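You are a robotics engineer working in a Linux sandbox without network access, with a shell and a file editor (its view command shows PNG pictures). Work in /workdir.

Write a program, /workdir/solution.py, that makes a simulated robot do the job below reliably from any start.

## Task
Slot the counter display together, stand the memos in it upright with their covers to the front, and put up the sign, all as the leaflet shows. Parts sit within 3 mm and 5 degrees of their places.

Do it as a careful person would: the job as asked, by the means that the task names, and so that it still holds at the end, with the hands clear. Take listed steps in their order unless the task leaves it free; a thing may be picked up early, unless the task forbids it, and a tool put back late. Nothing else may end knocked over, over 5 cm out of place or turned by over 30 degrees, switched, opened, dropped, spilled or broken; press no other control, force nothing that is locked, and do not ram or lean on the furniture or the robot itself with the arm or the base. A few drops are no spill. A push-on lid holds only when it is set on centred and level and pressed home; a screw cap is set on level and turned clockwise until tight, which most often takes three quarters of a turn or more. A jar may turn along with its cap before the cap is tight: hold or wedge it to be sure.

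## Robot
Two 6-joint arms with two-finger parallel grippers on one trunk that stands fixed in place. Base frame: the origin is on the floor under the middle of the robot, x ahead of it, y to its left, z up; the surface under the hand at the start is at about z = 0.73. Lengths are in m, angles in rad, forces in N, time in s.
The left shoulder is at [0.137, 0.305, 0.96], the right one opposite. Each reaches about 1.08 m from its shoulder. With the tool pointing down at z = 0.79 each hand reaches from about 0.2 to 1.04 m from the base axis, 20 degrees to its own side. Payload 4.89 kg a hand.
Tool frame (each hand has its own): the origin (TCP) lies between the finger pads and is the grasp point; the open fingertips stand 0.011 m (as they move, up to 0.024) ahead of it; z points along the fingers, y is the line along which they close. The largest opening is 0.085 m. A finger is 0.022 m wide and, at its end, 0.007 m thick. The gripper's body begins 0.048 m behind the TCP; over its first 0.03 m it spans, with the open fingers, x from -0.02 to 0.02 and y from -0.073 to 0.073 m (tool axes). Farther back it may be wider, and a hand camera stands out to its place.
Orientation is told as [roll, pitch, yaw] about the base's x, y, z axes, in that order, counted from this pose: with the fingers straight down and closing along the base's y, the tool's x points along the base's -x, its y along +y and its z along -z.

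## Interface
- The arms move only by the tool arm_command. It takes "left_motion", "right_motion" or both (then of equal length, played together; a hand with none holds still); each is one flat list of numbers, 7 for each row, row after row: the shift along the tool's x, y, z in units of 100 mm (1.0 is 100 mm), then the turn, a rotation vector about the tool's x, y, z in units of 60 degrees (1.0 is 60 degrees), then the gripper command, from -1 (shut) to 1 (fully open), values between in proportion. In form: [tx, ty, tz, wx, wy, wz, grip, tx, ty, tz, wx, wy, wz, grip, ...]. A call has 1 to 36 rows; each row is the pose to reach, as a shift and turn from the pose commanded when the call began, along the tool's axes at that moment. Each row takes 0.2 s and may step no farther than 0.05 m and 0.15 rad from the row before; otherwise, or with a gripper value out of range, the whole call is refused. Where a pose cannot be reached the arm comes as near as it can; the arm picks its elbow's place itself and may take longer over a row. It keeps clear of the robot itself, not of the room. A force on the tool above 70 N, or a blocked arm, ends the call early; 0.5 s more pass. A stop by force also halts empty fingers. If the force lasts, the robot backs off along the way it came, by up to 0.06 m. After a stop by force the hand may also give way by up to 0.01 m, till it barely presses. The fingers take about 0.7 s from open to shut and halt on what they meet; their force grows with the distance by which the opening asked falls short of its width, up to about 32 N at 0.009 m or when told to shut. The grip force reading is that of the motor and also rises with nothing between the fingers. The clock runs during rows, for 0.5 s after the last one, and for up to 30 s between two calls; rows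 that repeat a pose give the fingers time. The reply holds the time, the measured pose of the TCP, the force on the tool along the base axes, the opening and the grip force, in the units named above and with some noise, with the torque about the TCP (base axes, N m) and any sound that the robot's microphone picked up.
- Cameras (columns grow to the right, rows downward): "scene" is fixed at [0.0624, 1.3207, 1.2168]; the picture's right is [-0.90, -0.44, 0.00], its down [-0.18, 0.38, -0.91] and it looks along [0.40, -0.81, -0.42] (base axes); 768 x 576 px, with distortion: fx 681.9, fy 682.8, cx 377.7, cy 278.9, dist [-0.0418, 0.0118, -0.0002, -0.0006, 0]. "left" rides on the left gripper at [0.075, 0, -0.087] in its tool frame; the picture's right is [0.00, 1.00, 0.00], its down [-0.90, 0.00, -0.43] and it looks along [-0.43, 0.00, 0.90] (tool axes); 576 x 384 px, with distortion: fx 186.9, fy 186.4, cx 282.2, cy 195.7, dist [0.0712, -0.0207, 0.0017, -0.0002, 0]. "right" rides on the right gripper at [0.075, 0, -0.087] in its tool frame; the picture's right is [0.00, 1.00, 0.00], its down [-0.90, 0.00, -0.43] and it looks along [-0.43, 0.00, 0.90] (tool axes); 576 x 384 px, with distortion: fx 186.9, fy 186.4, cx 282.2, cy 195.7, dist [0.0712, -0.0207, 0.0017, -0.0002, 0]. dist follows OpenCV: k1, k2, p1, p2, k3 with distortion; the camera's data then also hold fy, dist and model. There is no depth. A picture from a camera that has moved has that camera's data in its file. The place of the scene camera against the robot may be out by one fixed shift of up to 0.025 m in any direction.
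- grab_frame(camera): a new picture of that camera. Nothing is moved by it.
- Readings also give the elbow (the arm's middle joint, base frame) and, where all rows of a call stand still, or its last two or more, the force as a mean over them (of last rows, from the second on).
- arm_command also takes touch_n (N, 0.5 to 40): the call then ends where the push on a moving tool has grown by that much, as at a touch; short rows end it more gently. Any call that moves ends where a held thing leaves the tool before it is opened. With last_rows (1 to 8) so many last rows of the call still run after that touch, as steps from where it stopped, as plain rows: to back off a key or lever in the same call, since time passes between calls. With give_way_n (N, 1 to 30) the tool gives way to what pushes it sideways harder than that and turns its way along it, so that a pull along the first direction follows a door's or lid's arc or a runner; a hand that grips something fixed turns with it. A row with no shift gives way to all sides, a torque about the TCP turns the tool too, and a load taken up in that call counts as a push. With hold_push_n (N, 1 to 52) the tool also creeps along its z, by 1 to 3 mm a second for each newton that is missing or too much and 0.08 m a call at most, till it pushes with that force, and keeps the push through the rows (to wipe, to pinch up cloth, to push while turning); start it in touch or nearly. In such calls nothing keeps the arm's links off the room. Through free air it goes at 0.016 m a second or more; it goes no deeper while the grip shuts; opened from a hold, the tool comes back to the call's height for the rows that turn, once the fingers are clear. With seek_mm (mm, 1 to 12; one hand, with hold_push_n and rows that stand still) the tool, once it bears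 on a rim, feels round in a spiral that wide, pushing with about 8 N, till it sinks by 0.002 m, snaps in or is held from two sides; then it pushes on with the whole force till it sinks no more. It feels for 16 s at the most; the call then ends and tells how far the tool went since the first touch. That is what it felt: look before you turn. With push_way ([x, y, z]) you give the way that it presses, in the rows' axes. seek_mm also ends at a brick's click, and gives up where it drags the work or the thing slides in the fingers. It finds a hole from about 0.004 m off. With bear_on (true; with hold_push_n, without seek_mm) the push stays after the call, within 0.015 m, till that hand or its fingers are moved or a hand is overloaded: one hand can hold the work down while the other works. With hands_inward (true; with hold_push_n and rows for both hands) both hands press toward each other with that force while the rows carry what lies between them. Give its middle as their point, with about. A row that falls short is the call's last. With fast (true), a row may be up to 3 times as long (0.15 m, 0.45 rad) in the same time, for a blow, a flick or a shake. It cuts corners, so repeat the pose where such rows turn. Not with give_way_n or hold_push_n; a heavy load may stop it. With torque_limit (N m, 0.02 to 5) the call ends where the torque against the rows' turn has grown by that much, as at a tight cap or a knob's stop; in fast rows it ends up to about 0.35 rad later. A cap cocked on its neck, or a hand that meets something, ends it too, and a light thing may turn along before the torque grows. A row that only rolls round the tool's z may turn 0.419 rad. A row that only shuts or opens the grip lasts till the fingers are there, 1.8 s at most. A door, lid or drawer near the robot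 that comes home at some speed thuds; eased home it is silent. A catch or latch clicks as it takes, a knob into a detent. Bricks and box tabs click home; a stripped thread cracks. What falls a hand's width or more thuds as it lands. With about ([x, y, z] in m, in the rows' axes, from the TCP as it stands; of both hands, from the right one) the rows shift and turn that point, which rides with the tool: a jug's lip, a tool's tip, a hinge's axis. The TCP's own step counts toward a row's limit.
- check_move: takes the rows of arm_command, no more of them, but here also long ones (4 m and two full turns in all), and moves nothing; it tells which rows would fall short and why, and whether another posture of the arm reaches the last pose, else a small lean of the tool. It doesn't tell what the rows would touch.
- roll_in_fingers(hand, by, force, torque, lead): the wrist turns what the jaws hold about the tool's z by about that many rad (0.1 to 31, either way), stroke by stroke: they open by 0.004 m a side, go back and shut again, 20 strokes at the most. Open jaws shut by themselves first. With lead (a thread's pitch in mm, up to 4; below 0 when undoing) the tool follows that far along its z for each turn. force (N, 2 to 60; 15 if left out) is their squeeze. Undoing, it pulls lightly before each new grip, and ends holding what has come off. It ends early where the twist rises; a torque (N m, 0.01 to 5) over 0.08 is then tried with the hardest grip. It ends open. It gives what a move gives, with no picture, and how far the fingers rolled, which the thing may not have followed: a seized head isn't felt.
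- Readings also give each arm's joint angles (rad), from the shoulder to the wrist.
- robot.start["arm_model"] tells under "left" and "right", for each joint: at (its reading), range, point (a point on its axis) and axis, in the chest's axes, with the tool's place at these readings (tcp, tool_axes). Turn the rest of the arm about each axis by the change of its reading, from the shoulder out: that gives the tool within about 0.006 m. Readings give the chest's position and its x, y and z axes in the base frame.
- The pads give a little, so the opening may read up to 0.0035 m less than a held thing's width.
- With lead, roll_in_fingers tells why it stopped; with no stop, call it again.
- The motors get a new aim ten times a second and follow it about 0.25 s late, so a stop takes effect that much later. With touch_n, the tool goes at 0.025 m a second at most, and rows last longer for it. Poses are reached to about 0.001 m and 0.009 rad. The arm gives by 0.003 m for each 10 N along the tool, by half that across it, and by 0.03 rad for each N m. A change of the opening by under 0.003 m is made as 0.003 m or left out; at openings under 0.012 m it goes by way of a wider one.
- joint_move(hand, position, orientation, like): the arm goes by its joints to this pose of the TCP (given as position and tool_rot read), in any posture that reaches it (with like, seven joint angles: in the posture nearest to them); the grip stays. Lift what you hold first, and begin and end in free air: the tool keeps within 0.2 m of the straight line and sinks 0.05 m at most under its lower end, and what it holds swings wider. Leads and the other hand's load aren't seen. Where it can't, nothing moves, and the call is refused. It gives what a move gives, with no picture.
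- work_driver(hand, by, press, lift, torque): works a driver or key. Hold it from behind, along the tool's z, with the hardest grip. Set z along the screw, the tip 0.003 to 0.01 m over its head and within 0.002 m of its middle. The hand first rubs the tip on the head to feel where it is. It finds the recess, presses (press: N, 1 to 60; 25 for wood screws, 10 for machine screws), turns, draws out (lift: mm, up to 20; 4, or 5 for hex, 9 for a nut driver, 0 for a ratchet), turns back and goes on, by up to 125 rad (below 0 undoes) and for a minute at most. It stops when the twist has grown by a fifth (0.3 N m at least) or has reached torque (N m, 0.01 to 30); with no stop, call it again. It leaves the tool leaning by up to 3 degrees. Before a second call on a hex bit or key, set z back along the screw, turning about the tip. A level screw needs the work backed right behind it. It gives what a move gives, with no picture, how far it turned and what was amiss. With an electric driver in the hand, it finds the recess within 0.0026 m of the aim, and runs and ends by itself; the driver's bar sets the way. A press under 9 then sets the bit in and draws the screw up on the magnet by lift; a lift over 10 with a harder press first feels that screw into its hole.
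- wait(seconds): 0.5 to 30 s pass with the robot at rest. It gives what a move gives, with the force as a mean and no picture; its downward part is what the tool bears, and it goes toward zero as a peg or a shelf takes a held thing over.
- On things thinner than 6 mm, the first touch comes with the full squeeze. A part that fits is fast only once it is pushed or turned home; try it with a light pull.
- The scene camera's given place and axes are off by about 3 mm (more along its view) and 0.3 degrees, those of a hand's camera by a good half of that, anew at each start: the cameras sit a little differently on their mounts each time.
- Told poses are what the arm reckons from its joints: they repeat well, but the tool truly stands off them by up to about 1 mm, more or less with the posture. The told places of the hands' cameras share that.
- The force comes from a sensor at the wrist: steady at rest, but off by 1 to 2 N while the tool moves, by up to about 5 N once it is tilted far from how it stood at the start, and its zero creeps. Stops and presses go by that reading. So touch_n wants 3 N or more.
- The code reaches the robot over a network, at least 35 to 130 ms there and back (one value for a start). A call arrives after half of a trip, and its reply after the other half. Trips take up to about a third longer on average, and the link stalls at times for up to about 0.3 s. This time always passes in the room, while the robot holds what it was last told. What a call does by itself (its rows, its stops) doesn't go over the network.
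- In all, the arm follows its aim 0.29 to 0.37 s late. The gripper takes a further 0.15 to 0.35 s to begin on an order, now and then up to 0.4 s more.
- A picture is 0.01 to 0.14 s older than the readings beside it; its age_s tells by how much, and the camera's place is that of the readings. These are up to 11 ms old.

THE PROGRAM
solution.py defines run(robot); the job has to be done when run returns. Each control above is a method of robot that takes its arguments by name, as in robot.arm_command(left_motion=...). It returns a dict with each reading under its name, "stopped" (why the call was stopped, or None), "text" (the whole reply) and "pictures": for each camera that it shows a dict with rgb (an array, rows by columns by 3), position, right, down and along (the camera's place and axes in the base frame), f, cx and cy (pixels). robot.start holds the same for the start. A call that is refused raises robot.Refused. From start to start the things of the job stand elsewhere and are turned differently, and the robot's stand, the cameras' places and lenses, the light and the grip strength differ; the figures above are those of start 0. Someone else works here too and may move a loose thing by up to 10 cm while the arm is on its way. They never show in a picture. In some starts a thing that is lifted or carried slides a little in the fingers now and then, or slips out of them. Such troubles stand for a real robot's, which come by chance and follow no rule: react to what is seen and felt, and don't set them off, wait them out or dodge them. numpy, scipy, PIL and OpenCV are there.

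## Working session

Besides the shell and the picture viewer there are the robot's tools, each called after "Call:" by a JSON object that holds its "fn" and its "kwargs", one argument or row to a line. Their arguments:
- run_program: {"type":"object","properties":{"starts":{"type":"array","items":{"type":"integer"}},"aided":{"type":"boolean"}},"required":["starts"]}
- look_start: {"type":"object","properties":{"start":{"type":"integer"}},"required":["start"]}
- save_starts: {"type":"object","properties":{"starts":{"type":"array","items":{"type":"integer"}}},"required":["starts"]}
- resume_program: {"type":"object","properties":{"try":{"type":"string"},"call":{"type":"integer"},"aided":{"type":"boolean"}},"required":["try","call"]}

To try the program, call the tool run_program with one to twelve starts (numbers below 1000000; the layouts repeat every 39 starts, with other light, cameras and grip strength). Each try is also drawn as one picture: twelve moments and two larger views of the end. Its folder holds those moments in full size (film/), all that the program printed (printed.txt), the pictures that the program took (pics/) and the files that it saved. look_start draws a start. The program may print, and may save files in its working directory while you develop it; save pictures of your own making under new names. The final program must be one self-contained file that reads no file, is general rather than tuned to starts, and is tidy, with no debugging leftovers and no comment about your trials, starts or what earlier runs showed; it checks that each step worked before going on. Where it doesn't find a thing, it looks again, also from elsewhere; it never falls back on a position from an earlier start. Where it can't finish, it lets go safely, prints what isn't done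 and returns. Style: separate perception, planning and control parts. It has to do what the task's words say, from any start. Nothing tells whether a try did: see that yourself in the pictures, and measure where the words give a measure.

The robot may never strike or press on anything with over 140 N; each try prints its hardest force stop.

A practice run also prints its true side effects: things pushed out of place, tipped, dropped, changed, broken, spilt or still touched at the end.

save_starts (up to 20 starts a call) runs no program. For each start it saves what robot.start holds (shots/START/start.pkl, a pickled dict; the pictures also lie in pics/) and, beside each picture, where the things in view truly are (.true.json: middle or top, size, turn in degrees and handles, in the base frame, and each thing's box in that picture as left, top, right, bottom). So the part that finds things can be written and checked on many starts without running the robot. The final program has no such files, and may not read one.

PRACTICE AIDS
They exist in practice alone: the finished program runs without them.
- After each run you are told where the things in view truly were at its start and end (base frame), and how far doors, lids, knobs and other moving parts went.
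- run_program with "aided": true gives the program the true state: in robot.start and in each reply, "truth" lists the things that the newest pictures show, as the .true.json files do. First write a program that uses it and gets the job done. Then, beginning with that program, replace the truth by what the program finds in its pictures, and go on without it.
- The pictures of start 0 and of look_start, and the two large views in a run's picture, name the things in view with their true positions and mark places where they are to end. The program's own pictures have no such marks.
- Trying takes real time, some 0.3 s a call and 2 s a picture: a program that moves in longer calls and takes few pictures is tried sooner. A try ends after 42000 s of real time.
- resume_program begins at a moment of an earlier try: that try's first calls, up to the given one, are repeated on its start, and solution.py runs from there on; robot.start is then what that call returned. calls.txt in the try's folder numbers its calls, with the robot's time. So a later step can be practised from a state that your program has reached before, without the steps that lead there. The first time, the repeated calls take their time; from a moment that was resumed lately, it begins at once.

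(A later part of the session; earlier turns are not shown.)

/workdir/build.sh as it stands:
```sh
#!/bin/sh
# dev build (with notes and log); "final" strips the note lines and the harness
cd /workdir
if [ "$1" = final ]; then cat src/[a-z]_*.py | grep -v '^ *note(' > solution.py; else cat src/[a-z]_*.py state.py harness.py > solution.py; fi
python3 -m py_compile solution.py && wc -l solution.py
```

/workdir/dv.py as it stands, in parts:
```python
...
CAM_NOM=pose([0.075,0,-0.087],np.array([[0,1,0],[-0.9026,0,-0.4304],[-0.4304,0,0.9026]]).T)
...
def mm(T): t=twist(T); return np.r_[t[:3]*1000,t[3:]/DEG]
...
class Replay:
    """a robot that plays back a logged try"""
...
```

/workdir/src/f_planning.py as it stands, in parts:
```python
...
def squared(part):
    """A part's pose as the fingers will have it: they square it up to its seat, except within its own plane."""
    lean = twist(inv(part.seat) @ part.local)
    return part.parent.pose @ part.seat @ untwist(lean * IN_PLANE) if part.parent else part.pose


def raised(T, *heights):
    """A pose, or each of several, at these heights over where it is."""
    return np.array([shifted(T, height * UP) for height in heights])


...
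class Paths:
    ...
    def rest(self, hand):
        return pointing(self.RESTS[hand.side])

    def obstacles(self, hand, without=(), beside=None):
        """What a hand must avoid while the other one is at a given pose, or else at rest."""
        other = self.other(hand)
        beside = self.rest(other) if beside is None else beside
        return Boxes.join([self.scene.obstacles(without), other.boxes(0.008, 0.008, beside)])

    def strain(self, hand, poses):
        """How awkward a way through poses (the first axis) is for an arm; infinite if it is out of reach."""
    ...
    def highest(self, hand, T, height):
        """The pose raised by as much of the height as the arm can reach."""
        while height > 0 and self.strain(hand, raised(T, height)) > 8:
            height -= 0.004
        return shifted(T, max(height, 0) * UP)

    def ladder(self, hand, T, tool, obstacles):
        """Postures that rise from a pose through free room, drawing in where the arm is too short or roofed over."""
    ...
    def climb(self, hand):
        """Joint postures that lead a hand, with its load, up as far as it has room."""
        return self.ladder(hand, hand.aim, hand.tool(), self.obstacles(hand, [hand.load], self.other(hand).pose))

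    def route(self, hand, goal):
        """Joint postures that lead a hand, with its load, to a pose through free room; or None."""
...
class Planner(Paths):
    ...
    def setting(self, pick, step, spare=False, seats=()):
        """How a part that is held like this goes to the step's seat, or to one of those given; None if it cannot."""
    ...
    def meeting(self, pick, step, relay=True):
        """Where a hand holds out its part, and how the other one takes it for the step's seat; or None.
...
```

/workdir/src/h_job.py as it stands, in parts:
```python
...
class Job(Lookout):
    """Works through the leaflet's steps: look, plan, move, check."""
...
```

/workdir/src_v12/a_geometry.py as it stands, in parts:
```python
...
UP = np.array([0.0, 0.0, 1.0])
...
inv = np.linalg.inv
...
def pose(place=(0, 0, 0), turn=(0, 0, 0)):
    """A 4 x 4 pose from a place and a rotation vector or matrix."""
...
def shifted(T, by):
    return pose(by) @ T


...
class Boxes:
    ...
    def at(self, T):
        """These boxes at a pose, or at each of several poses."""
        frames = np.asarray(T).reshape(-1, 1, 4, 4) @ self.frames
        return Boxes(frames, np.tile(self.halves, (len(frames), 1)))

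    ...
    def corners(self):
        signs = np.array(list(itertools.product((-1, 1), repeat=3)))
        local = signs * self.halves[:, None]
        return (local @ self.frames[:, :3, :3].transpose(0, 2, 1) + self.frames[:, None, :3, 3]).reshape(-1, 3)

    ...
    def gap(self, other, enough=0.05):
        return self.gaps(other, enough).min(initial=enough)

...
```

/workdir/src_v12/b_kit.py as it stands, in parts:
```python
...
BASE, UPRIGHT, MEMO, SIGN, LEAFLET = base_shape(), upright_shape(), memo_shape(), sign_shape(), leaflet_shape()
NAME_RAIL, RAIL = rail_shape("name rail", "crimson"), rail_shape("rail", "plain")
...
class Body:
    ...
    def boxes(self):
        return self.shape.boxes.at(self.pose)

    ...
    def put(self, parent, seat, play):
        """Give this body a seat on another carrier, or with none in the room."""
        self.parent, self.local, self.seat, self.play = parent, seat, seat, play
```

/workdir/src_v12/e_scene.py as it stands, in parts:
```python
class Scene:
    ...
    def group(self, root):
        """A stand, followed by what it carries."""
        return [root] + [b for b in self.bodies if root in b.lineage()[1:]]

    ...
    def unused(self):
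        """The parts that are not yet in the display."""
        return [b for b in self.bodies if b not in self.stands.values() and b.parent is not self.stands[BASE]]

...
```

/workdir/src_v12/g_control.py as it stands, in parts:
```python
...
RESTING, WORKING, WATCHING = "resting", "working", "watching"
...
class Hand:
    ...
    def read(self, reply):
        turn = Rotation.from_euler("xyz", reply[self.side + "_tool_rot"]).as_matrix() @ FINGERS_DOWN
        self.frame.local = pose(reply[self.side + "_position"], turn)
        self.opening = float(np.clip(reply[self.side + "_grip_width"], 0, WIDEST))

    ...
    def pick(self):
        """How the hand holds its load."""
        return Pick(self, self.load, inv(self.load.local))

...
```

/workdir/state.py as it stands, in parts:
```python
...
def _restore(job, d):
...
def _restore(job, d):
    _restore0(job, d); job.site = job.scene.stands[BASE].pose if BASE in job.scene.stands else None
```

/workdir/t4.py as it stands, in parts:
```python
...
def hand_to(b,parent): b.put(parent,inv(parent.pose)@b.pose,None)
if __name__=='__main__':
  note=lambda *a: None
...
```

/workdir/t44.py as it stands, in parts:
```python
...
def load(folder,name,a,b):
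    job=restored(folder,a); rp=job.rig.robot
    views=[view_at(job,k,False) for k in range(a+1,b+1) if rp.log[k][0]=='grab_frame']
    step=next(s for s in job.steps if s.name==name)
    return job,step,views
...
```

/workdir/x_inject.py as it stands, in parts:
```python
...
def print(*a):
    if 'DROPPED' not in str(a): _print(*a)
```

```bash
cd /workdir; ls runs/030_start397 runs/030_start397/film; ls runs/030_start397/pics | tail -12; tail -25 runs/030_start397/calls.txt | cut -c1-220; cat harness.py; cat dv.py | head -80; cat state.py; cat mkres.py
```

```text
runs/030_start397:
calls.txt
film
film.png
pics
printed.txt
solution.py

runs/030_start397/film:
00_0s.png
01_103s.png
02_186s.png
03_325s.png
04_385s.png
05_450s.png
06_483s.png
07_532s.png
08_561s.png
09_619s.png
10_678s.png
11_707s.png
432_left.json
432_left.png
433_right.json
433_right.png
434_scene.json
434_scene.png
437_left.json
437_left.png
438_right.json
438_right.png
439_scene.json
439_scene.png
391 657.9 s arm_command
392 659.4 s arm_command
393 660.8 s arm_command
394 662.3 s arm_command
395 663.7 s arm_command
396 665.1 s arm_command
397 666.6 s arm_command
398 670.3 s arm_command
399 678.5 s arm_command
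400 678.5 s grab_frame
401 678.6 s grab_frame
402 678.7 s grab_frame
403 681.2 s arm_command
404 681.3 s grab_frame
405 681.4 s grab_frame
406 681.5 s grab_frame
407 683.6 s arm_command
408 686.8 s arm_command
409 686.8 s grab_frame
410 686.9 s grab_frame
411 687.0 s grab_frame
412 689.9 s arm_command
413 691.4 s arm_command
414 699.1 s arm_command
415 707.1 s arm_command


import pickle as _pickle, traceback as _tb, time as _time
_run = run
class _Logged:
    def __init__(s, robot):
        s._r = robot; s.log = []; s.Refused = robot.Refused; s.start = robot.start; s._add('start', {}, robot.start)
    def _add(s, name, kw, r):
        r = dict(r)
        if r.get('pictures'): r['pictures'] = {c: {k: v for k, v in p.items() if k != 'rgb'} for c, p in r['pictures'].items()}
        s.log.append((name, kw, r))
    def __getattr__(s, name):
        def call(**kw):
            r = getattr(s._r, name)(**kw); s._add(name, kw, r); return r
        return call
_NOTES = []
def note(*a):
    _NOTES.append(f'[{len(_ROBOT.log)-1}] ' + ' '.join(np.array2string(x, precision=2, suppress_small=True, max_line_width=200) if isinstance(x, np.ndarray) else f'{x:.2f}' if isinstance(x, float) else str(x) for x in a))
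def run(robot):
    global _ROBOT
    _ROBOT = _Logged(robot); t = _time.time()
    try: _run(_ROBOT)
    except Exception: print(_tb.format_exc()[-300:]); note(_tb.format_exc())
    finally:
        note('real', _time.time() - t, 'cpu', _time.process_time())
        _pickle.dump(_ROBOT.log, open('log.pkl', 'wb')); _pickle.dump(_STATES, open('states.pkl', 'wb')); open('notes.txt', 'w').write('\n'.join(_NOTES) + '\n')
def mm(T): t = twist(T); return np.r_[t[:3] * 1000, t[3:] / DEG]
def _force(hand): return np.array(next(r for _, _, r in _ROBOT.log[::-1] if hand.side + '_force' in r)[hand.side + '_force'])
"""offline helpers"""
import glob,json,os,pickle,sys
import numpy as np,cv2
for f in sorted(glob.glob('/workdir/src/[a-z]_*.py')): exec(compile(open(f).read(),f,'exec'))
np.set_printoptions(precision=2,suppress=True,linewidth=170)
CAM_NOM=pose([0.075,0,-0.087],np.array([[0,1,0],[-0.9026,0,-0.4304],[-0.4304,0,0.9026]]).T)
def loadpic(f):
    f=f.replace('.png',''); d=json.load(open(f+'.json')); d['rgb']=cv2.imread(f+'.png')[...,::-1].copy(); return d
def mkview(f,mount,opening=0.085):
    v=View(loadpic(f),mount,Boxes())
    if 'scene' not in f: v.robot_boxes=gripper_boxes(opening,False).at(v.told@inv(CAM_NOM)).grown(0.001)
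    return v
def draw(view,fitter,bodies,scale=3,crop=True,gain=1.0,pad=15):
    im=cv2.resize(np.clip(view.rgb[...,::-1]*float(gain),0,255).astype(np.uint8),None,fx=scale,fy=scale,interpolation=cv2.INTER_CUBIC); px=[]
    for t in fitter.traces([view],bodies):
        t.look(2); o,w=t.nearest(0.8); px.append(t.pixels)
        for p,ww in zip(t.pixels,w):
            q=(p+0.5)*scale-0.5
            cv2.circle(im,(int(q[0]*16),int(q[1]*16)),14,(0,255,0) if ww>0.4 else (255,0,255),-1,cv2.LINE_AA,4)
    if crop and px:
        px=np.concatenate(px); a=np.maximum(px.min(0)-pad,0).astype(int)*scale; b=(px.max(0)+pad).astype(int)*scale
        im=im[int(a[1]):int(b[1]),int(a[0]):int(b[0])]
    return im
def tile(ims,out,W=1800):
    rows=[];cur=[];w=0
    for im in ims:
        if w+im.shape[1]>W and cur: rows.append(cur);cur=[];w=0
        cur.append(im[:,:W]);w+=im.shape[1]
    rows.append(cur); R=[]
    for r in rows:
        h=max(i.shape[0] for i in r); x=np.hstack([cv2.copyMakeBorder(i,0,h-i.shape[0],0,0,0) for i in r]); R.append(cv2.copyMakeBorder(x,0,0,0,W-x.shape[1],0))
    cv2.imwrite(out,np.vstack(R),[1,90])
def mm(T): t=twist(T); return np.r_[t[:3]*1000,t[3:]/DEG]
def filled(rack):
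    L=[]
    for sh,T in RACK_SEATS[rack.shape]:
        b=Body(sh,T,rack); b.seat=T; L.append(b)
    return L

class Replay:
    """a robot that plays back a logged try"""
    class Refused(Exception): pass
    def __init__(s,folder):
        s.folder=folder; s.log=pickle.load(open(folder+'/log.pkl','rb')); s.k=0
        s.files=[f for f in sorted(glob.glob(folder+'/pics/*.png'),key=lambda f:int(f.split('/')[-1].split('_')[0])) if '/000_' not in f]; s.index={}
        n=0
        for k,(name,kw,r) in enumerate(s.log):
            if name=='grab_frame': s.index[k]=s.files[n] if n<len(s.files) else None; n+=1
        s.start=s.fill(0)
    def fill(s,k):
        r=dict(s.log[k][2])
        if r.get('pictures'): r['pictures']={c:{**p,'rgb':cv2.imread(s.index[k] if k else f'{s.folder}/pics/000_{c}.png')[...,::-1].copy()} for c,p in r['pictures'].items()}
        return r
    def __getattr__(s,name):
        def call(**kw):
            s.k+=1
            if s.k>=len(s.log): raise EOFError
            assert s.log[s.k][0]==name,(s.k,name,s.log[s.k][0])
            return s.fill(s.k)
        return call

def logged_views(folder,first=0,last=10**9):
    """all views of a logged try: list of (call, camera, View), and the rig"""
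    rp=Replay(folder); rig=Rig(rp); out=[]; H={h.side:h for h in rig.hands}
    for k,(name,kw,r) in enumerate(rp.log):
        if k>last: break
        if 'left_position' in r:
            for h in rig.hands: h.read(r)
        if r.get('pictures') and k>=first:
            for c,p in rp.fill(k)['pictures'].items(): out.append((k,c,rig.view(H.get(c),p)))
    return out,rig
def onplane(v,px,z):
    K=np.array([[v.focal[0],0,v.centre[0]],[0,v.focal[1],v.centre[1]],[0,0,1]])
    d=v.pose[:3,:3]@np.r_[cv2.undistortPoints(np.array([[px]],float),K,v.dist)[0,0],1]; return v.pose[:3,3]+d*(z-v.pose[2,3])/d[2]
def truth_world(i):
    """approximate poses (x,y,yaw) of base and racks from the truth of shots/i (short rack: 3 of its memos only)"""
    from tr import things
    T=things(i%39); W={}
    def of(n): return [t for t in T if t['name']==n]
    def st(c,yaw): return standing(c[0],c[1],.73,yaw*DEG)


def _snap(job):
    sc = job.scene; B = list(sc.bodies) + [b for b in job.lost if b not in sc.bodies]
    frames = [h.frame for h in job.rig.hands]
    def ref(b): return None if b is None else ('hand', frames.index(b)) if b in frames else ('body', B.index(b))
    return dict(bodies=[(b.shape.name, b.local, b.seat, b.play, ref(b.parent), b.colour, b in sc.bodies) for b in B],
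                origins=[b.origin and (ref(b.origin[0]),) + tuple(b.origin[1:]) for b in B],
                stands={s.name: B.index(b) for s, b in sc.stands.items()},
                hands=[(h.mount.local, ref(h.load), h.duty, h.aim, h.asked) for h in job.rig.hands],
                scene=job.rig.scene_mount.local, calibrated=job.rig.calibrated,
                fallen=[(B.index(b), T) for b, T in job.lost.items()],
                steps=[(ref(s.part), None, s.done, getattr(s, 'home', s.seat), getattr(s, 'stuck', False)) for s in job.steps])
def _restore(job, d):
    job.site = None
    S = {s.name: s for s in (BASE, UPRIGHT, MEMO, SIGN, LEAFLET, NAME_RAIL, RAIL, UPRIGHT_RACK, RAIL_RACK, LONG_RACK, SHORT_RACK)}
    B = [Body(S[r[0]], r[1]) for r in d['bodies']]
    def get(r): return None if r is None else job.rig.hands[r[1]].frame if r[0] == 'hand' else B[r[1]]
    for b, r in zip(B, d['bodies']): b.seat, b.play, b.parent, b.colour = r[2], r[3], get(r[4]), r[5]
    job.scene.bodies[:] = [b for b, r in zip(B, d['bodies']) if r[6]]
    job.scene.stands.update({S[n]: B[k] for n, k in d['stands'].items()})
    for h, r in zip(job.rig.hands, d['hands']): h.mount.local, h.load, h.duty, h.aim, h.asked = r[0], get(r[1]), {x: x for x in (RESTING, WORKING, WATCHING)}[r[2]], r[3], r[4]
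    job.rig.scene_mount.local, job.rig.calibrated = d['scene'], d['calibrated']
    job.lost.update({B[k]: T for k, T in d['fallen']})
    for s, r in zip(job.steps, d['steps']): s.part, s.origin, s.done, s.home, s.stuck = get(r[0]), r[1] and (get(r[1][0]),) + tuple(r[1][1:]), r[2], *(r[3:] or (s.seat, False))
    for s in job.steps:
        if s.origin: s.part.origin = s.origin
    for b, o in zip(B, d.get('origins', ())): b.origin = o and (get(o[0]),) + tuple(o[1:])
_STATES = {}
def _keep(job): _STATES[len(_ROBOT.log) - 1] = _snap(job); return ''
_restore0 = _restore
def _restore(job, d):
    _restore0(job, d); job.site = job.scene.stands[BASE].pose if BASE in job.scene.stands else None
"""mkres.py folder:call ... [script.py] : solution.py that restores the state at one of these calls and runs script's go(job) (default: job.assemble())"""
import sys,pickle,glob,base64
L=[]; script='def go(job): job.assemble()\n'
for a in sys.argv[1:]:
    if a.endswith('.py'): script=open(a).read(); continue
    folder,k=a.split(':'); folder='runs/'+folder; k=int(k); st=pickle.load(open(folder+'/states.pkl','rb'))
    if k not in st: sys.exit('have '+str(sorted(st)))
    log=pickle.load(open(folder+'/log.pkl','rb')); start=log[0][2]
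    r=next(log[j][2] for j in range(k,-1,-1) if 'left_position' in log[j][2])
    L.append((st[k],{x:start[x] for x in ('arm_model','chest position')},list(r['left_position'])+list(r['right_position'])))
src=''.join(open(f).read() for f in sorted(glob.glob('src/[a-z]_*.py')))+script
src+='''
def run(robot):
    import pickle, base64
    if 'left_position' not in robot.start:
        robot.start.update(robot.wait(seconds=0.5))
    here = np.r_[robot.start['left_position'], robot.start['right_position']]
    state, model, _ = min(pickle.loads(base64.b64decode(%r)), key=lambda e: norm(here - e[2]))
    robot.start.update(model)
    job = Job(robot); _restore(job, state); go(job)
'''%base64.b64encode(pickle.dumps(L))
open('solution.py','w').write(src+open('state.py').read()+open('harness.py').read())
```

View /workdir/runs/030_start397/film.png

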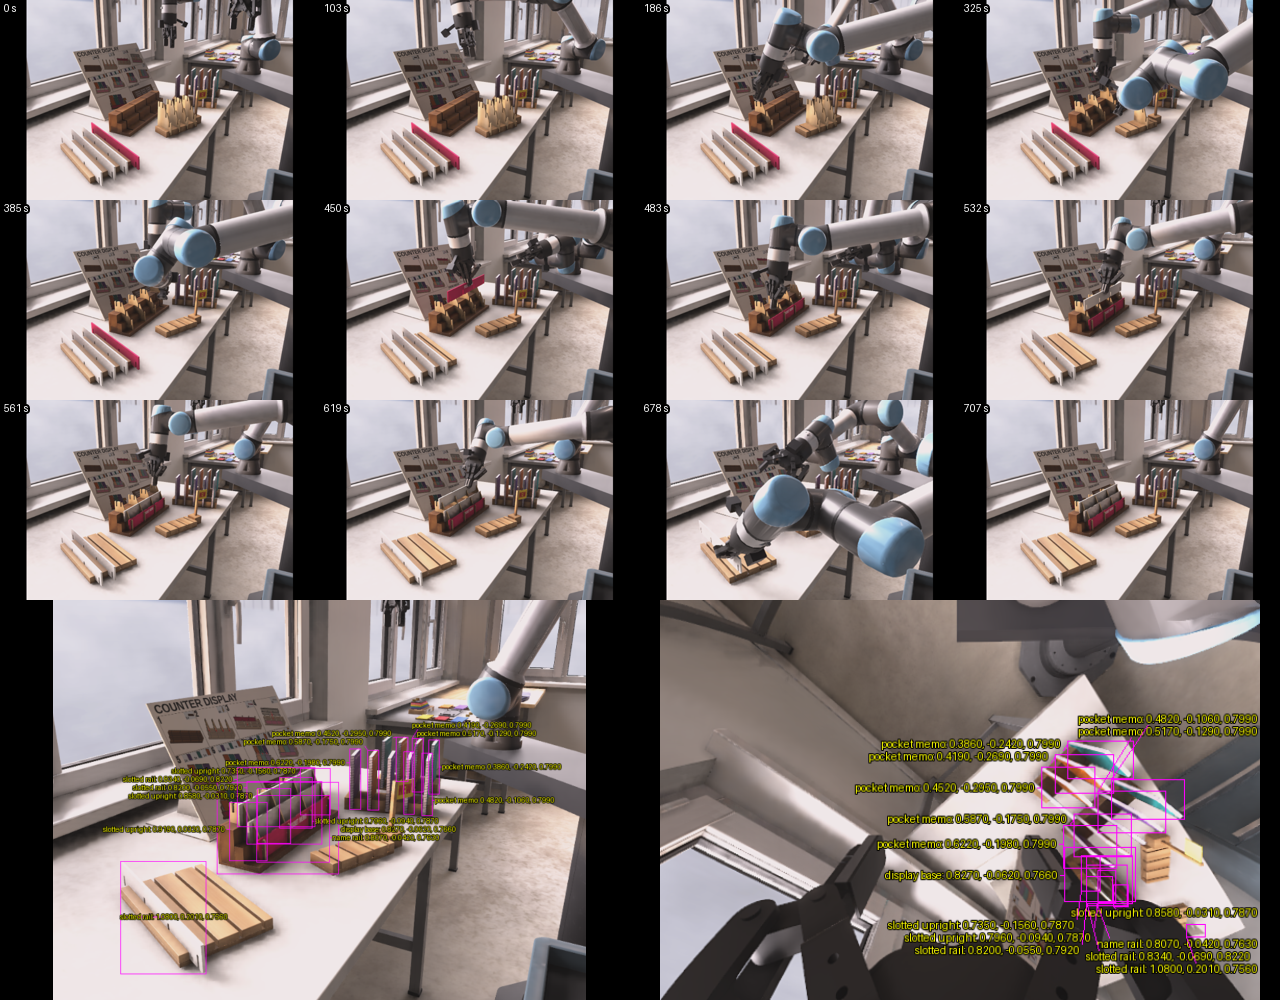

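```bash
cd /workdir && ./build.sh && grep -n "note(" src/*.py | cut -c1-190
```

```text
2625 solution.py
src/e_scene.py:74:        note('place', root.shape.name, *['%.2f/%.2f(%d,%d,%d)' % (s - c / 2, c, *(twist(T)[[0, 1, 5]] / [MM, MM, DEG])) for s, c, T in scored])
src/e_scene.py:103:        note('track', root.shape.name, *match, mm(inv(before[root]) @ root.local)[[0, 1, 5]], *[x for v in views[:3] for x in ('|', *self.fitter.match([v], group), mm(inv(
src/e_scene.py:105:            note('lost', root.shape.name, *match)
src/e_scene.py:124:        note('locate', part.shape.name, *[s for s, T in found], mm(inv(start) @ part.local), *['%.2f/%d' % self.fitter.match([v], [part]) for v in views])
src/e_scene.py:162:        note('fallen', part.shape.name, *[s for s, _ in found[:5]], '|', *['%.2f/%.2f' % f[:2] for f in flips])
src/e_scene.py:169:        note('stands', *['%.2f/%d' % m for m in matches.values()])
src/e_scene.py:179:        note('scene camera', mm(mount.local), *self.fitter.match(views, self.bodies))
src/e_scene.py:223:            note('memo', np.array(doubts))
src/e_scene.py:233:        note('colours', np.sort(angles) / DEG + 70)
src/e_scene.py:240:        note('lettering', self.lettering(views, rail, -1), self.lettering(views, rail, 1))
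src/e_scene.py:249:    note('fingers', mm(mount.local), *fitter.match([view], gripper))
src/f_planning.py:587:        note('base move', as_it_is, best[0][0], best[0][1] / [MM, MM, DEG])
src/g_control.py:104:                note('stopped', reply["stopped"], _force(hand))
src/g_control.py:145:        note('settle', k, misfit(hand.pose))
src/h_job.py:61:            note('watcher', route and mm(inv(poses[-1]) @ helper.arm.tool(route[-1]) @ pose(CAMERA_PLACE))[:3])
src/h_job.py:126:        note('mounts', *[mm(h.mount.local) for h in self.rig.hands], *scene.fitter.match(close, scene.bodies))
src/h_job.py:127:        note('found', *[x for b in scene.stands.values() for x in (b.shape.name[:2], mm(b.local)[[0, 1, 5]].round(), scene.fitter.match(close, [b]).share)])
src/h_job.py:189:        note('gripped', hand.opening * 1000, _force(hand), mm(inv(goal) @ hand.pose))
src/h_job.py:222:        note('lean', mm(inv(seat) @ part.local))
src/h_job.py:233:        note('lifted', _force(hand), *shown, *still)
src/h_job.py:248:        note('loose', share, mm(inv(planned) @ goal))
src/h_job.py:263:            note('drag', hand.side, mm(tool), shift * 1000)
src/h_job.py:326:        note('handover', mm(held_out), mm(pick.grasp))
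src/h_job.py:352:        note('held', moved * 1000, mm(inv(hand.load.seat) @ hand.load.local))
src/h_job.py:385:        note('aimed', nudge, mm(inv(aimed) @ part.pose))
src/h_job.py:398:        note('slid', goal * 1000, mm(inv(base.pose @ step.home) @ hand.load.pose), _force(hand), moved * 1000)
src/h_job.py:457:            note('rub', felt * 1000)
src/h_job.py:460:        note('pressed', hand.side, force, 'at', spot * 1000, 'felt', felt * 1000, _force(hand))
src/h_job.py:476:        note('sits', part.shape.name, share, self.misfit(step).mean(0) * 1000, self.misfit(step)[:, 2].max() * 1000, mm(inv(step.home) @ part.local)[3:])
src/h_job.py:533:        note('shift', hand.side, mm(pick.grasp), mm(inv(base.pose) @ goal))
src/h_job.py:547:        note('DROP', part.shape.name, mm(part.pose))
src/h_job.py:566:            note('lost part', loose, seated, mm(lying))
src/h_job.py:587:        note('==', step.name, pick.hand.side, mm(pick.grasp))
src/h_job.py:631:                note('STATE', _keep(self))
src/h_job.py:638:                note('TROUBLE', name, trouble)
src/h_job.py:653:            note('review', step.name, share, count)
```

Call:
{"fn": "run_program", "kwargs": {
  "starts": [397],
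  "aided": true
}}

```text
start 397: the program ran to its end; ended at 1308 s after 780 calls; force stops 0; side effects: none; picture: runs/031_start397/film.png
truly, at the start (base frame, m): display base middle [0.827, -0.062, 0.766], turned -134.0 degrees; slotted upright middle [0.786, 0.094, 0.789], turned -159.0 degrees; slotted upright middle [0.749, 0.08, 0.789], turned -159.0 degrees; slotted upright middle [0.711, 0.065, 0.789], turned -159.0 degrees; slotted upright middle [0.674, 0.051, 0.789], turned -159.0 degrees; name rail middle [0.979, 0.16, 0.756], turned -68.0 degrees; slotted rail middle [1.013, 0.173, 0.756], turned -68.0 degrees; slotted rail middle [1.046, 0.186, 0.756], turned -68.0 degrees; slotted rail middle [1.079, 0.2, 0.756], turned -68.0 degrees; pocket memo middle [0.587, -0.175, 0.799], turned -123.0 degrees; pocket memo middle [0.386, -0.242, 0.799], turned -128.0 degrees; pocket memo middle [0.517, -0.129, 0.799], turned -123.0 degrees; pocket memo middle [0.452, -0.295, 0.799], turned -128.0 degrees; pocket memo middle [0.482, -0.106, 0.799], turned -123.0 degrees; pocket memo middle [0.622, -0.198, 0.799], turned -123.0 degrees; pocket memo middle [0.419, -0.269, 0.799], turned -128.0 degrees
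truly, at the end (base frame, m): display base middle [0.827, -0.062, 0.766], turned -134.0 degrees; slotted upright middle [0.919, 0.032, 0.787], turned -134.0 degrees; slotted upright middle [0.858, -0.031, 0.787], turned -134.0 degrees; slotted upright middle [0.735, -0.157, 0.787], turned -134.0 degrees; slotted upright middle [0.796, -0.094, 0.787], turned -134.0 degrees; name rail middle [0.806, -0.043, 0.762], turned -134.0 degrees; slotted rail middle [0.82, -0.055, 0.792], turned 46.0 degrees; slotted rail middle [0.834, -0.069, 0.822], turned 46.0 degrees; slotted rail middle [0.848, -0.082, 0.822], turned 46.0 degrees; pocket memo middle [0.875, 0.014, 0.805], turned -134.0 degrees; pocket memo middle [0.827, -0.062, 0.835], turned -135.0 degrees; pocket memo middle [0.765, -0.125, 0.835], turned -134.0 degrees; pocket memo middle [0.887, 0.0, 0.835], turned -135.0 degrees; pocket memo middle [0.813, -0.05, 0.805], turned -135.0 degrees; pocket memo middle [0.752, -0.112, 0.805], turned -135.0 degrees; pocket memo middle [0.902, -0.013, 0.865], turned -135.0 degrees
The display is complete.
```

```bash
cd /workdir && grep -n "==\|STATE\|TROUBLE\|base move\|handover\|found" runs/031_start397/notes.txt | head -50; cat t72.py | head -40; python3 - <<'E'
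import json,glob
fs=sorted(glob.glob('runs/030_start397/pics/*.json'),key=lambda f:int(f.split('/')[-1].split('_')[0]))
for f in fs[-24:]:
    d=json.load(open(f)); print(f.split('/')[-1], d['position'], d['along'])
E
```

```text
3:[4] STATE 
22:[49] found ra [1030.  181.  -68.] 0.75 lo [ 552. -151. -123.] 0.72 sh [ 435. -281. -128.] 0.69 up [732.  74. -69.] 0.69 ba [ 827.  -62. -134.] 0.71 le [ 819. -213. -139.] 0.55
24:[51] STATE 
25:[51] base move 17.45 17.45 [0. 0. 0.]
26:[51] STATE 
27:[51] == upright 1 left [ 11.69  -0.   102.2  176.07  -0.    37.42]
66:[92] STATE 
67:[92] == upright 2 left [ 11.15  -0.   102.01 178.25  -0.    25.05]
106:[134] STATE 
107:[134] == upright 3 right [ 27.     0.   101.85   0.   180.     0.  ]
146:[179] STATE 
147:[179] == upright 4 right [ 10.     0.   101.85   0.   180.     0.  ]
186:[223] STATE 
187:[223] == name rail left [ -2.68   0.    47.37 177.27  -0.    31.26]
228:[271] STATE 
229:[271] == rail 1 left [ -4.61   0.    46.35 171.19  -0.    55.62]
272:[318] STATE 
273:[318] == rail 2 left [-70.61   0.    46.35 171.19  -0.    55.62]
309:[356] STATE 
310:[356] == rail 3 left [-115.83    0.     45.25  164.44   -0.     73.21]
319:[367] handover [ 692.37   -0.18 1023.4   126.25  -72.89   56.61] [  0.     0.    47.85 180.    -0.     0.  ]
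350:[413] STATE 
351:[413] == orange memo of row 1 right [  -0.36    0.    126.02   -0.   -160.     -0.  ]
383:[454] STATE 
384:[454] == teal memo of row 1 right [  0.     0.   125.96   0.   180.     0.  ]
416:[488] STATE 
417:[488] == purple memo of row 1 right [  0.     0.   125.96   0.   180.     0.  ]
449:[523] STATE 
450:[523] == orange memo of row 2 right [  -0.36    0.    126.02   -0.   -160.     -0.  ]
482:[557] STATE 
483:[557] == teal memo of row 2 right [  -0.07    0.    125.96   -0.   -176.     -0.  ]
515:[593] STATE 
516:[593] == purple memo of row 2 right [  0.     0.   125.96   0.   180.     0.  ]
548:[628] STATE 
549:[628] == orange memo of row 3 right [  -0.36    0.    126.02   -0.   -160.     -0.  ]
581:[662] STATE 
582:[662] == teal memo of row 3 right [  -0.07    0.    125.96   -0.   -176.     -0.  ]
614:[697] STATE 
615:[697] == purple memo of row 3 right [  0.     0.   125.96   0.   180.     0.  ]
647:[735] STATE 
648:[735] == sign right [  0.     0.   125.96 180.    -0.     0.  ]
679:[772] STATE 
699:[779] STATE 
# the base displaced by someone: is there a move after which every step has a plan?
from t4 import *
import dv; dv.note=lambda *a: None
def dry(S,P,steps):
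    base=S.stands[BASE]; bad=[]; keep={b:(b.parent,b.local,b.seat) for b in S.bodies}
    for st in steps:
        parts=[b for b in S.unused() if b.shape is st.shape and b.colour==st.colour]
        p=P.fetch(st,parts) or P.fetch(st,parts,True)
        if not p: bad.append(st.name)
        part=p.part if p else parts[0]; part.put(base,st.seat,part.play)
    for b,(p,l,s) in keep.items(): b.parent,b.local,b.seat=p,l,s
    return bad
for i in map(int,sys.argv[1:]):
    S,rig=world(i); P=Planner(S,rig.hands); base=S.stands[BASE]; steps=leaflet_steps(); home=base.local; S.vacated.append(base.boxes.corners()); rng=np.random.default_rng(i)
    for h in rig.hands: h.aim=h.frame.local=P.rest(h)
    if P.base_move(steps) is None: print(i,'stands well',flush=True); continue
    for n in range(4):
        for t in range(500):
            a,d=rng.uniform(0,2*np.pi),rng.uniform(.05,.1); base.local=shifted(home,(d*np.cos(a),d*np.sin(a),0))
            if base.boxes.gap(S.obstacles([base]))>.005: break
        else: print(i,'no room'); break
        t=time.time(); e0=P.effort(steps,base.pose[None])[0]; m=P.base_move(steps); mv=None
        if m: mv=mm(inv(base.pose)@m[1])[[0,1,5]].round(); base.local=m[1]
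        print(i,'moved',(d*1000*np.array([np.cos(a),np.sin(a)])).round(),'effort %.0f -> %.0f'%(e0,P.effort(steps,base.pose[None])[0]),mv,dry(S,P,steps),'%.0fs'%(time.time()-t),flush=True)
381_scene.json [1.031, 0.8437, 1.1215] [-0.2854, -0.9074, -0.3086]
383_left.json [0.7902, -0.1129, 1.0047] [0.128, 0.1337, -0.9827]
384_scene.json [1.031, 0.8437, 1.1215] [-0.2854, -0.9074, -0.3086]
393_left.json [0.7909, -0.1126, 0.9915] [0.1283, 0.137, -0.9823]
394_scene.json [1.031, 0.8437, 1.1215] [-0.2854, -0.9074, -0.3086]
396_left.json [0.7918, -0.1126, 0.9791] [0.1266, 0.1336, -0.9829]
397_scene.json [1.031, 0.8437, 1.1215] [-0.2854, -0.9074, -0.3086]
399_left.json [0.791, -0.113, 0.9639] [0.134, 0.1374, -0.9814]
400_scene.json [1.031, 0.8437, 1.1215] [-0.2854, -0.9074, -0.3086]
403_left.json [0.7916, -0.1126, 1.0031] [0.1261, 0.1346, -0.9828]
404_scene.json [1.031, 0.8437, 1.1215] [-0.2854, -0.9074, -0.3086]
407_left.json [1.0343, 0.3223, 0.982] [0.1331, -0.3542, -0.9257]
408_scene.json [1.031, 0.8437, 1.1215] [-0.2854, -0.9074, -0.3086]
410_left.json [1.0333, 0.3209, 0.9323] [0.1394, -0.3566, -0.9238]
415_left.json [1.0336, 0.3203, 0.9324] [0.1387, -0.3559, -0.9242]
428_left.json [1.0323, 0.3235, 0.9343] [0.1396, -0.356, -0.924]
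429_right.json [0.8263, 0.0529, 0.9445] [0.7314, 0.6697, -0.1288]
430_scene.json [1.031, 0.8437, 1.1215] [-0.2854, -0.9074, -0.3086]
432_left.json [1.0333, 0.3207, 0.9188] [0.139, -0.3557, -0.9242]
433_right.json [0.8264, 0.0528, 0.9444] [0.7308, 0.6704, -0.129]
434_scene.json [1.031, 0.8437, 1.1215] [-0.2854, -0.9074, -0.3086]
437_left.json [1.0336, 0.3217, 0.897] [0.1368, -0.3628, -0.9218]
438_right.json [0.8263, 0.0528, 0.9444] [0.7308, 0.6704, -0.1289]
439_scene.json [1.031, 0.8437, 1.1215] [-0.2854, -0.9074, -0.3086]
```

```bash
cd /workdir && sed -n 305,325p runs/031_start397/notes.txt | cut -c1-200; cat > t80.py <<'E'
from dv import *
import dv, time
dv.note=lambda *a: None
exec(open('state.py').read(), dv.__dict__)
def load(folder,k):
    rp=Replay(folder); job=Job(rp); st=pickle.load(open(folder+'/states.pkl','rb'))[k]; dv._restore(job,st)
    r=next(rp.log[j][2] for j in range(k,-1,-1) if 'left_position' in rp.log[j][2])
    for h in job.rig.hands: h.read(r)
    return job
def camtool(f):
    d=json.load(open(f)); return pose(d['position'],Rotation.from_matrix(np.array([d['right'],d['down'],d['along']]).T).as_matrix())@inv(CAM_NOM)
if __name__=='__main__':
    job=load('runs/031_start397',356); P=job.planner; L,R=job.rig.hands; step=job.steps[7]
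    rail=[b for b in job.scene.unused() if b.shape is RAIL][0]
    T=camtool('runs/030_start397/pics/415_left.json'); print('tool',mm(T))
    R.aim=R.frame.local=P.rest(R); R.duty=RESTING
    L.aim=L.frame.local=T; L.duty=WORKING; L.opening=0.004; L.asked=0
    held=inv(T)@shifted(squared(rail),0.036*UP); print('grasp',mm(inv(held)))
    rail.put(L.frame,held,Job.HELD_PLAY); L.load=rail
    print('strain here',P.strain(L,T[None]), 'setting',P.setting(L.pick(),step))
    t=time.time(); m=P.meeting(L.pick(),step); print('meeting',m and mm(m[0]),time.time()-t)
    up=P.climb(L); print('climb',len(up),mm(L.arm.tool(up[-1])))
    if m:
        tool,obs=L.tool(),P.obstacles(L,[rail],R.pose)
        down=P.ladder(L,m[0],tool,obs); print('down',len(down),mm(L.arm.tool(down[-1])))
        print(np.array(up[-1]),np.array(down[0]))
        t=time.time(); r=P.route(L,m[0]); print('route',r and len(r),time.time()-t)
E
export OMP_NUM_THREADS=1; python3 t80.py
```

```text
[354] watcher None
[356] track base 0.69 1430 [-0.05 -0.28 -0.03] | 0.69 740 [0.  0.1 0.4] | 0.69 1262 [ 0.   0.4 -0.1]
[356] locate rail 0.70 0.66 0.66 0.48 0.42 0.50 [ 0.12 -0.01  0.03 -0.02 -0.02  0.01] 0.69/116 0.71/173
[356] sits rail 0.70 [ 0.35 -0.19  0.2 ] 0.35 [-0.56 -0.05  0.09]
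[356] STATE 
[356] == rail 3 left [-115.83    0.     45.25  164.44   -0.     73.21]
[360] track rail rack 0.77 277 [-0.03  0.11 -0.09] | 0.70 421 [ 0.  -0.1 -0.2]
[360] stands 0.63/562 0.93/5 0.00/0 0.72/195 0.60/971 0.46/53
[362] track rail rack 0.76 294 [-0.37  0.08  0.02] | 0.69 434 [ 0.  -0.  -0.1]
[362] lean [-0.01 -0.06  0.    0.49 -0.   -0.  ]
[364] settle 0 0.89
[365] gripped 4.00 [ 1.  -1.5  1. ] [-1.    0.18  1.66 -0.32  0.3  -0.07]
[367] track rail rack 0.73 282 [-0.08  0.44 -0.21] | 0.73 282 [-0.   0.   0.1]
[367] lifted [ 1.3 -1.3  0.4] 0.76 294 0.73 282
[367] handover [ 692.37   -0.18 1023.4   126.25  -72.89   56.61] [  0.     0.    47.85 180.    -0.     0.  ]
[371] locate rail 0.70 0.66 [-0.3   0.29  0.73  0.32 -0.12  0.05] 0.70/111 0.70/236
[374] settle 0 0.85
[375] gripped 4.00 [-0.1 -0.4  0.3] [ 0.86 -0.22  1.41  0.05  0.45 -0.15]
[379] watcher [ 45.37 167.22 151.88]
[383] track base 0.70 2118 [1.22 0.18 0.03] | 0.76 746 [ 0.1 -0.1 -0.1] | 0.72 1273 [1.  0.9 0.4] | 0.68 1108 [0.6 0.5 1.1]
[383] stands 0.66/568 0.77/326 0.78/23 0.76/608 0.70/2118 0.36/168
tool [1038.66  306.85  818.43  119.2   -80.96   52.9 ]
grasp [-114.7    -0.68   46.43  164.35    0.     73.09]
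strain here 2.441747614930432 setting Setting(seat=array([[-1.  , -0.  ,  0.  ,  0.  ],
       [ 0.  , -1.  ,  0.  ,  0.03],
       [ 0.  ,  0.  ,  1.  ,  0.07],
       [ 0.  ,  0.  ,  0.  ,  1.  ]]), early=np.float64(0.012))
meeting [ 692.06   -1.01 1026.43  126.46  -73.01   56.14] 2.529388904571533
climb 37 [ 916.47  320.97 1250.44  119.2   -80.96   52.9 ]
down 20 [ 692.06   -1.01 1254.44  126.46  -73.01   56.14]
[-0.26  0.9   0.21  1.24  0.74  1.75] [0.23 0.44 1.71 2.8  1.   2.52]
route 10 0.10575199127197266
```

```bash
cd /workdir && cat >> t80.py <<'E'
    base=job.scene.stands[BASE]; s=P.setting(L.pick(),step)
    seat=base.pose@s.seat; top=max(b.boxes.corners()[:,2].max() for b in job.scene.group(base))
    g0=seat@inv(rail.local); g=P.highest(L,g0,top+0.025-seat[2,3]); print('wanted',top+0.025-seat[2,3],'got',g[2,3]-g0[2,3],'entry',step.entry,'strain',P.strain(L,g[None]))
    print([float(P.strain(L,raised(g0,h))) for h in np.arange(0,.07,.006)])
    down=P.ladder(L,g,tool,obs); print('down',len(down),mm(L.arm.tool(down[-1])), 'gap',tool.at(g).gap(obs))
    t=time.time(); r=P.route(L,g); print('route',r and len(r),time.time()-t)
E
export OMP_NUM_THREADS=1; python3 t80.py | tail -4
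```

```text
wanted 0.06500000032495712 got 0.017000000324957076 entry 0.036000000000000004 strain 7.724207543522737
[5.8958448262726435, 6.456673860136315, 7.10682786713117, 7.856634588574112, 8.720136924805942, 9.717069011808542, 10.876496389332692, 12.24424198587955, inf, inf, inf, inf]
down 1 [ 768.01 -163.59  865.44 -138.15  -58.1   -61.51] gap -0.010434375397199306
route None 0.14506053924560547
```

```bash
cd /workdir && cat t4.py; sed -n 80,120p dv.py; cat ed.py; ls runs | cut -d_ -f1 | uniq -c | tail -20; ls runs/02[569]_*/states.pkl | wc -l
```

```text
"""offline planner test on all layouts"""
from dv import *
import time
LEAF={**pickle.load(open('leaf0.pkl','rb')),**pickle.load(open('leaf1.pkl','rb'))}
def world(i):
    s=pickle.load(open(f'shots/{i}/start.pkl','rb')); rig=Rig(type('R',(),{'start':s})); S=Scene()
    for sh,T in truth_world(i).items():
        r=Body(sh,T); S.stands[sh]=r; S.bodies+=[r]+[Body(p,seat,r,RACK_PLAY[p]) for p,seat in RACK_SEATS.get(sh,[])]
    for b,c in zip([b for b in S.group(S.stands[LONG_RACK])+S.group(S.stands[SHORT_RACK]) if b.shape is MEMO],'teal purple purple orange purple teal orange orange teal'.split()): b.colour=c
    L=Body(LEAFLET,LEAF[i]); B=S.stands[BASE].pose[:3,3]; d=carry(inv(L.pose),B)
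    if L.boxes.gap(S.obstacles())<0 or d[1]>-.03 or abs(d[0])>.25:
        yaw=(-90 if B[1]>.3 else -135)*DEG; L.local=standing(*B,yaw)@pose((.08,0,0))
        while L.boxes.gap(S.obstacles())<0.012: L.local=L.local@pose((0,.005,0))
    S.stands[LEAFLET]=L; S.bodies.append(L); return S,rig
def hand_to(b,parent): b.put(parent,inv(parent.pose)@b.pose,None)
if __name__=='__main__':
  note=lambda *a: None
  import dv; dv.note=note
  for i in map(int,sys.argv[1:]):
    S,rig=world(i); P=Planner(S,rig.hands); out=[]; t=time.time(); base=S.stands[BASE]; steps=leaflet_steps()
    def put(h,T): h.aim=h.frame.local=T
    def move(h,T,rest=False):
        o=P.other(h)
        if not rest and o.duty is not RESTING and not o.load: move(o,P.rest(o),True)
        if P.route(h,T) is None:
            tool,ob=h.tool(),P.obstacles(h,[h.load],o.pose); out.append('NOROUTE(%s rest%d load%d up%d down%d %s %s)'%(h.side,rest,bool(h.load),len(P.ladder(h,h.aim,tool,ob)),len(P.ladder(h,T,tool,ob)),h.joints,h.arm.joints(T)))
        put(h,T); h.duty=RESTING if rest else WORKING
    for h in rig.hands: put(h,P.rest(h))
    m=P.base_move(steps)
    if m: out.append('[%s%d %d %d %d]'%(m[0].hand.side[0],np.arccos(-m[0].grasp[2,2])/DEG,*mm(inv(base.pose)@m[1])[[0,1,5]])); base.local=m[1]
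    for st in steps:
        parts=[b for b in S.unused() if b.shape is st.shape and b.colour==st.colour]
        p=P.fetch(st,parts)
        if not p: out.append('NOPLAN:'+st.name); parts[0].local=st.seat; parts[0].parent=base; continue
        h=p.hand; how=HANDLING[st.shape]; h.opening=h.asked=how.approach*MM
        G=p.part.pose@p.grasp; move(h,P.highest(h,G,.08)); put(h,G); hand_to(p.part,h.frame); h.load=p.part; h.opening=.006; h.asked=0
        put(h,shifted(G,.036*UP)); se=P.setting(p,st); tag=''
        def desc(p): x=carry(p.grasp,(0,0,.008))[0]*1000; tilt=np.arccos(-p.grasp[2,2])/DEG; return p.hand.side[0].upper()+('%.0f'%tilt if tilt>1 else '')+('@%d'%x if abs(x)>30 else '')
        if not se:
            T,q=P.meeting(p,st); move(h,T); tag=desc(p)+'>'; k=q.hand; k.opening=k.asked=how.approach*MM; move(k,backed(p.part.pose@q.grasp,.05)[0]); put(k,p.part.pose@q.grasp)
            hand_to(p.part,k.frame); k.load,h.load=p.part,None; k.opening=.006; k.asked=0; h.opening=h.asked=how.approach*MM; put(h,backed(T,.05)[0]); p=q; h=k; se=P.setting(p,st)
        H=base.pose@se.seat@p.grasp
        seat=base.pose@se.seat; top=max(b.boxes.corners()[:,2].max() for b in S.group(base))
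        move(h,P.highest(h,H,top+.025-seat[2,3])); o=P.other(h); o.asked=WIDEST
        poses=np.array([p.part.pose,*raised(seat,st.entry,0)]); r=P.watch_route(h,p.part,poses,poses@inv(p.part.local)); w='{-}'
        if r:
            put(o,o.arm.tool(r[-1])); o.duty=WATCHING; e=carry(inv(seat)@o.pose,CAMERA_PLACE)-p.part.shape.boxes.corners().mean(0)-st.entry*UP/2; w='{%d,%.1f}'%(norm(e)*100,abs(unit(e)[1]))
        put(h,H); hand_to(p.part,base); h.load=None; put(h,P.highest(h,H,.04)); h.opening=h.asked=how.release*MM
        if st.shape in (RAIL,NAME_RAIL):
            k,T=P.pressing(p.part,0,.01); w+='p%s%d'%(k.side[0]*(k is not h),(inv(seat)@T@(0,0,.024,1))[0]*1000); k.asked=0
            if k is h:
                if P.route(h,shifted(T,.025*UP)) is None: w+='NOROUTE'
                put(h,shifted(T,.025*UP))
            else: move(k,shifted(T,.025*UP))
        e=min(h.arm.joints(T)[2] for T in raised(H,0,st.entry+.008))
        out.append(tag+desc(p)+('+%d'%round(se.early*1000) if se.early else '')+('!%.2f'%e if e<.28 else '')+w)
    print(i,'%.0fs'%(time.time()-t),*out,flush=True)
    def st(c,yaw): return standing(c[0],c[1],.73,yaw*DEG)
    b=of('display base')[0]; W[BASE]=st(b['centre'],b['yaw'])
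    u=of('slotted upright'); W[UPRIGHT_RACK]=st(np.mean([t['centre'] for t in u],0),u[0]['yaw']+90)
    n=of('name rail')[0]; W[RAIL_RACK]=st(np.mean([t['centre'] for t in [n]+of('slotted rail')],0),n['yaw'])
    m=of('pocket memo'); g=[[m[0]]]
    for it in range(3):
        for t in m:
            for o in g[0]:
                d=carry(inv(st(o['centre'],o['yaw'])),t['centre'])
                if t not in g[0] and abs(d[0])<.004 and abs(o['yaw']-t['yaw'])<2: g[0].append(t)
    g.append([t for t in m if t not in g[0]]); g.sort(key=len)
    for sh,L in zip((SHORT_RACK,LONG_RACK),g):
        F=st(L[0]['centre'],L[0]['yaw']); y=carry(inv(F),[t['centre'] for t in L])[:,1]
        W[sh]=F@pose((0,(y.min()+y.max())/2 if sh is LONG_RACK else y.min()+.063,0))
    return W

def note(*a): print(*a)

def restored(folder,call):
    """a Job in the state that a logged try had at a call (no robot behind it)"""
    exec(open('/workdir/state.py').read(),globals()); rp=Replay('runs/'+folder); job=Job(rp); rp.k=call
    st=pickle.load(open('runs/'+folder+'/states.pkl','rb'))
    if call not in st: sys.exit(str(sorted(st)))
    r=next(rp.log[k][2] for k in range(call,-1,-1) if 'left_position' in rp.log[k][2])
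    for h in job.rig.hands: h.read(r)
    _restore(job,st[call]); return job

def view_at(job,k,firm=True,old=False):
    rig=job.rig; rp=rig.robot
    r=next(rp.log[j][2] for j in range(k,-1,-1) if 'left_position' in rp.log[j][2])
    for h in rig.hands: h.read(r)
    (c,p),=rp.fill(k)['pictures'].items()
    if old: p['cx']+=.5; p['cy']+=.5
    return rig.view({h.side:h for h in rig.hands}.get(c),p,firm and c!='scene')
def sub(f,a,b,n=1):
    s=open('src/'+f.replace('.py','')+'.py').read(); assert s.count(a)>=1,(f,a); open('src/'+f.replace('.py','')+'.py','w').write(s.replace(a,b) if n==0 else s.replace(a,b,n))
def cut(f,a,b,new):
    s=open('src/'+f.replace('.py','')+'.py').read(); i=s.index(a); j=s.index(b,i) if b else len(s); open('src/'+f.replace('.py','')+'.py','w').write(s[:i]+new+s[j:])
      4 012
      8 013
      1 014
      8 015
     12 016
     12 017
      1 018
      1 019
      1 020
      1 021
     12 022
      8 023
     12 024
     12 025
     12 026
      1 027
      1 028
     12 029
     12 030
      1 031
36
```

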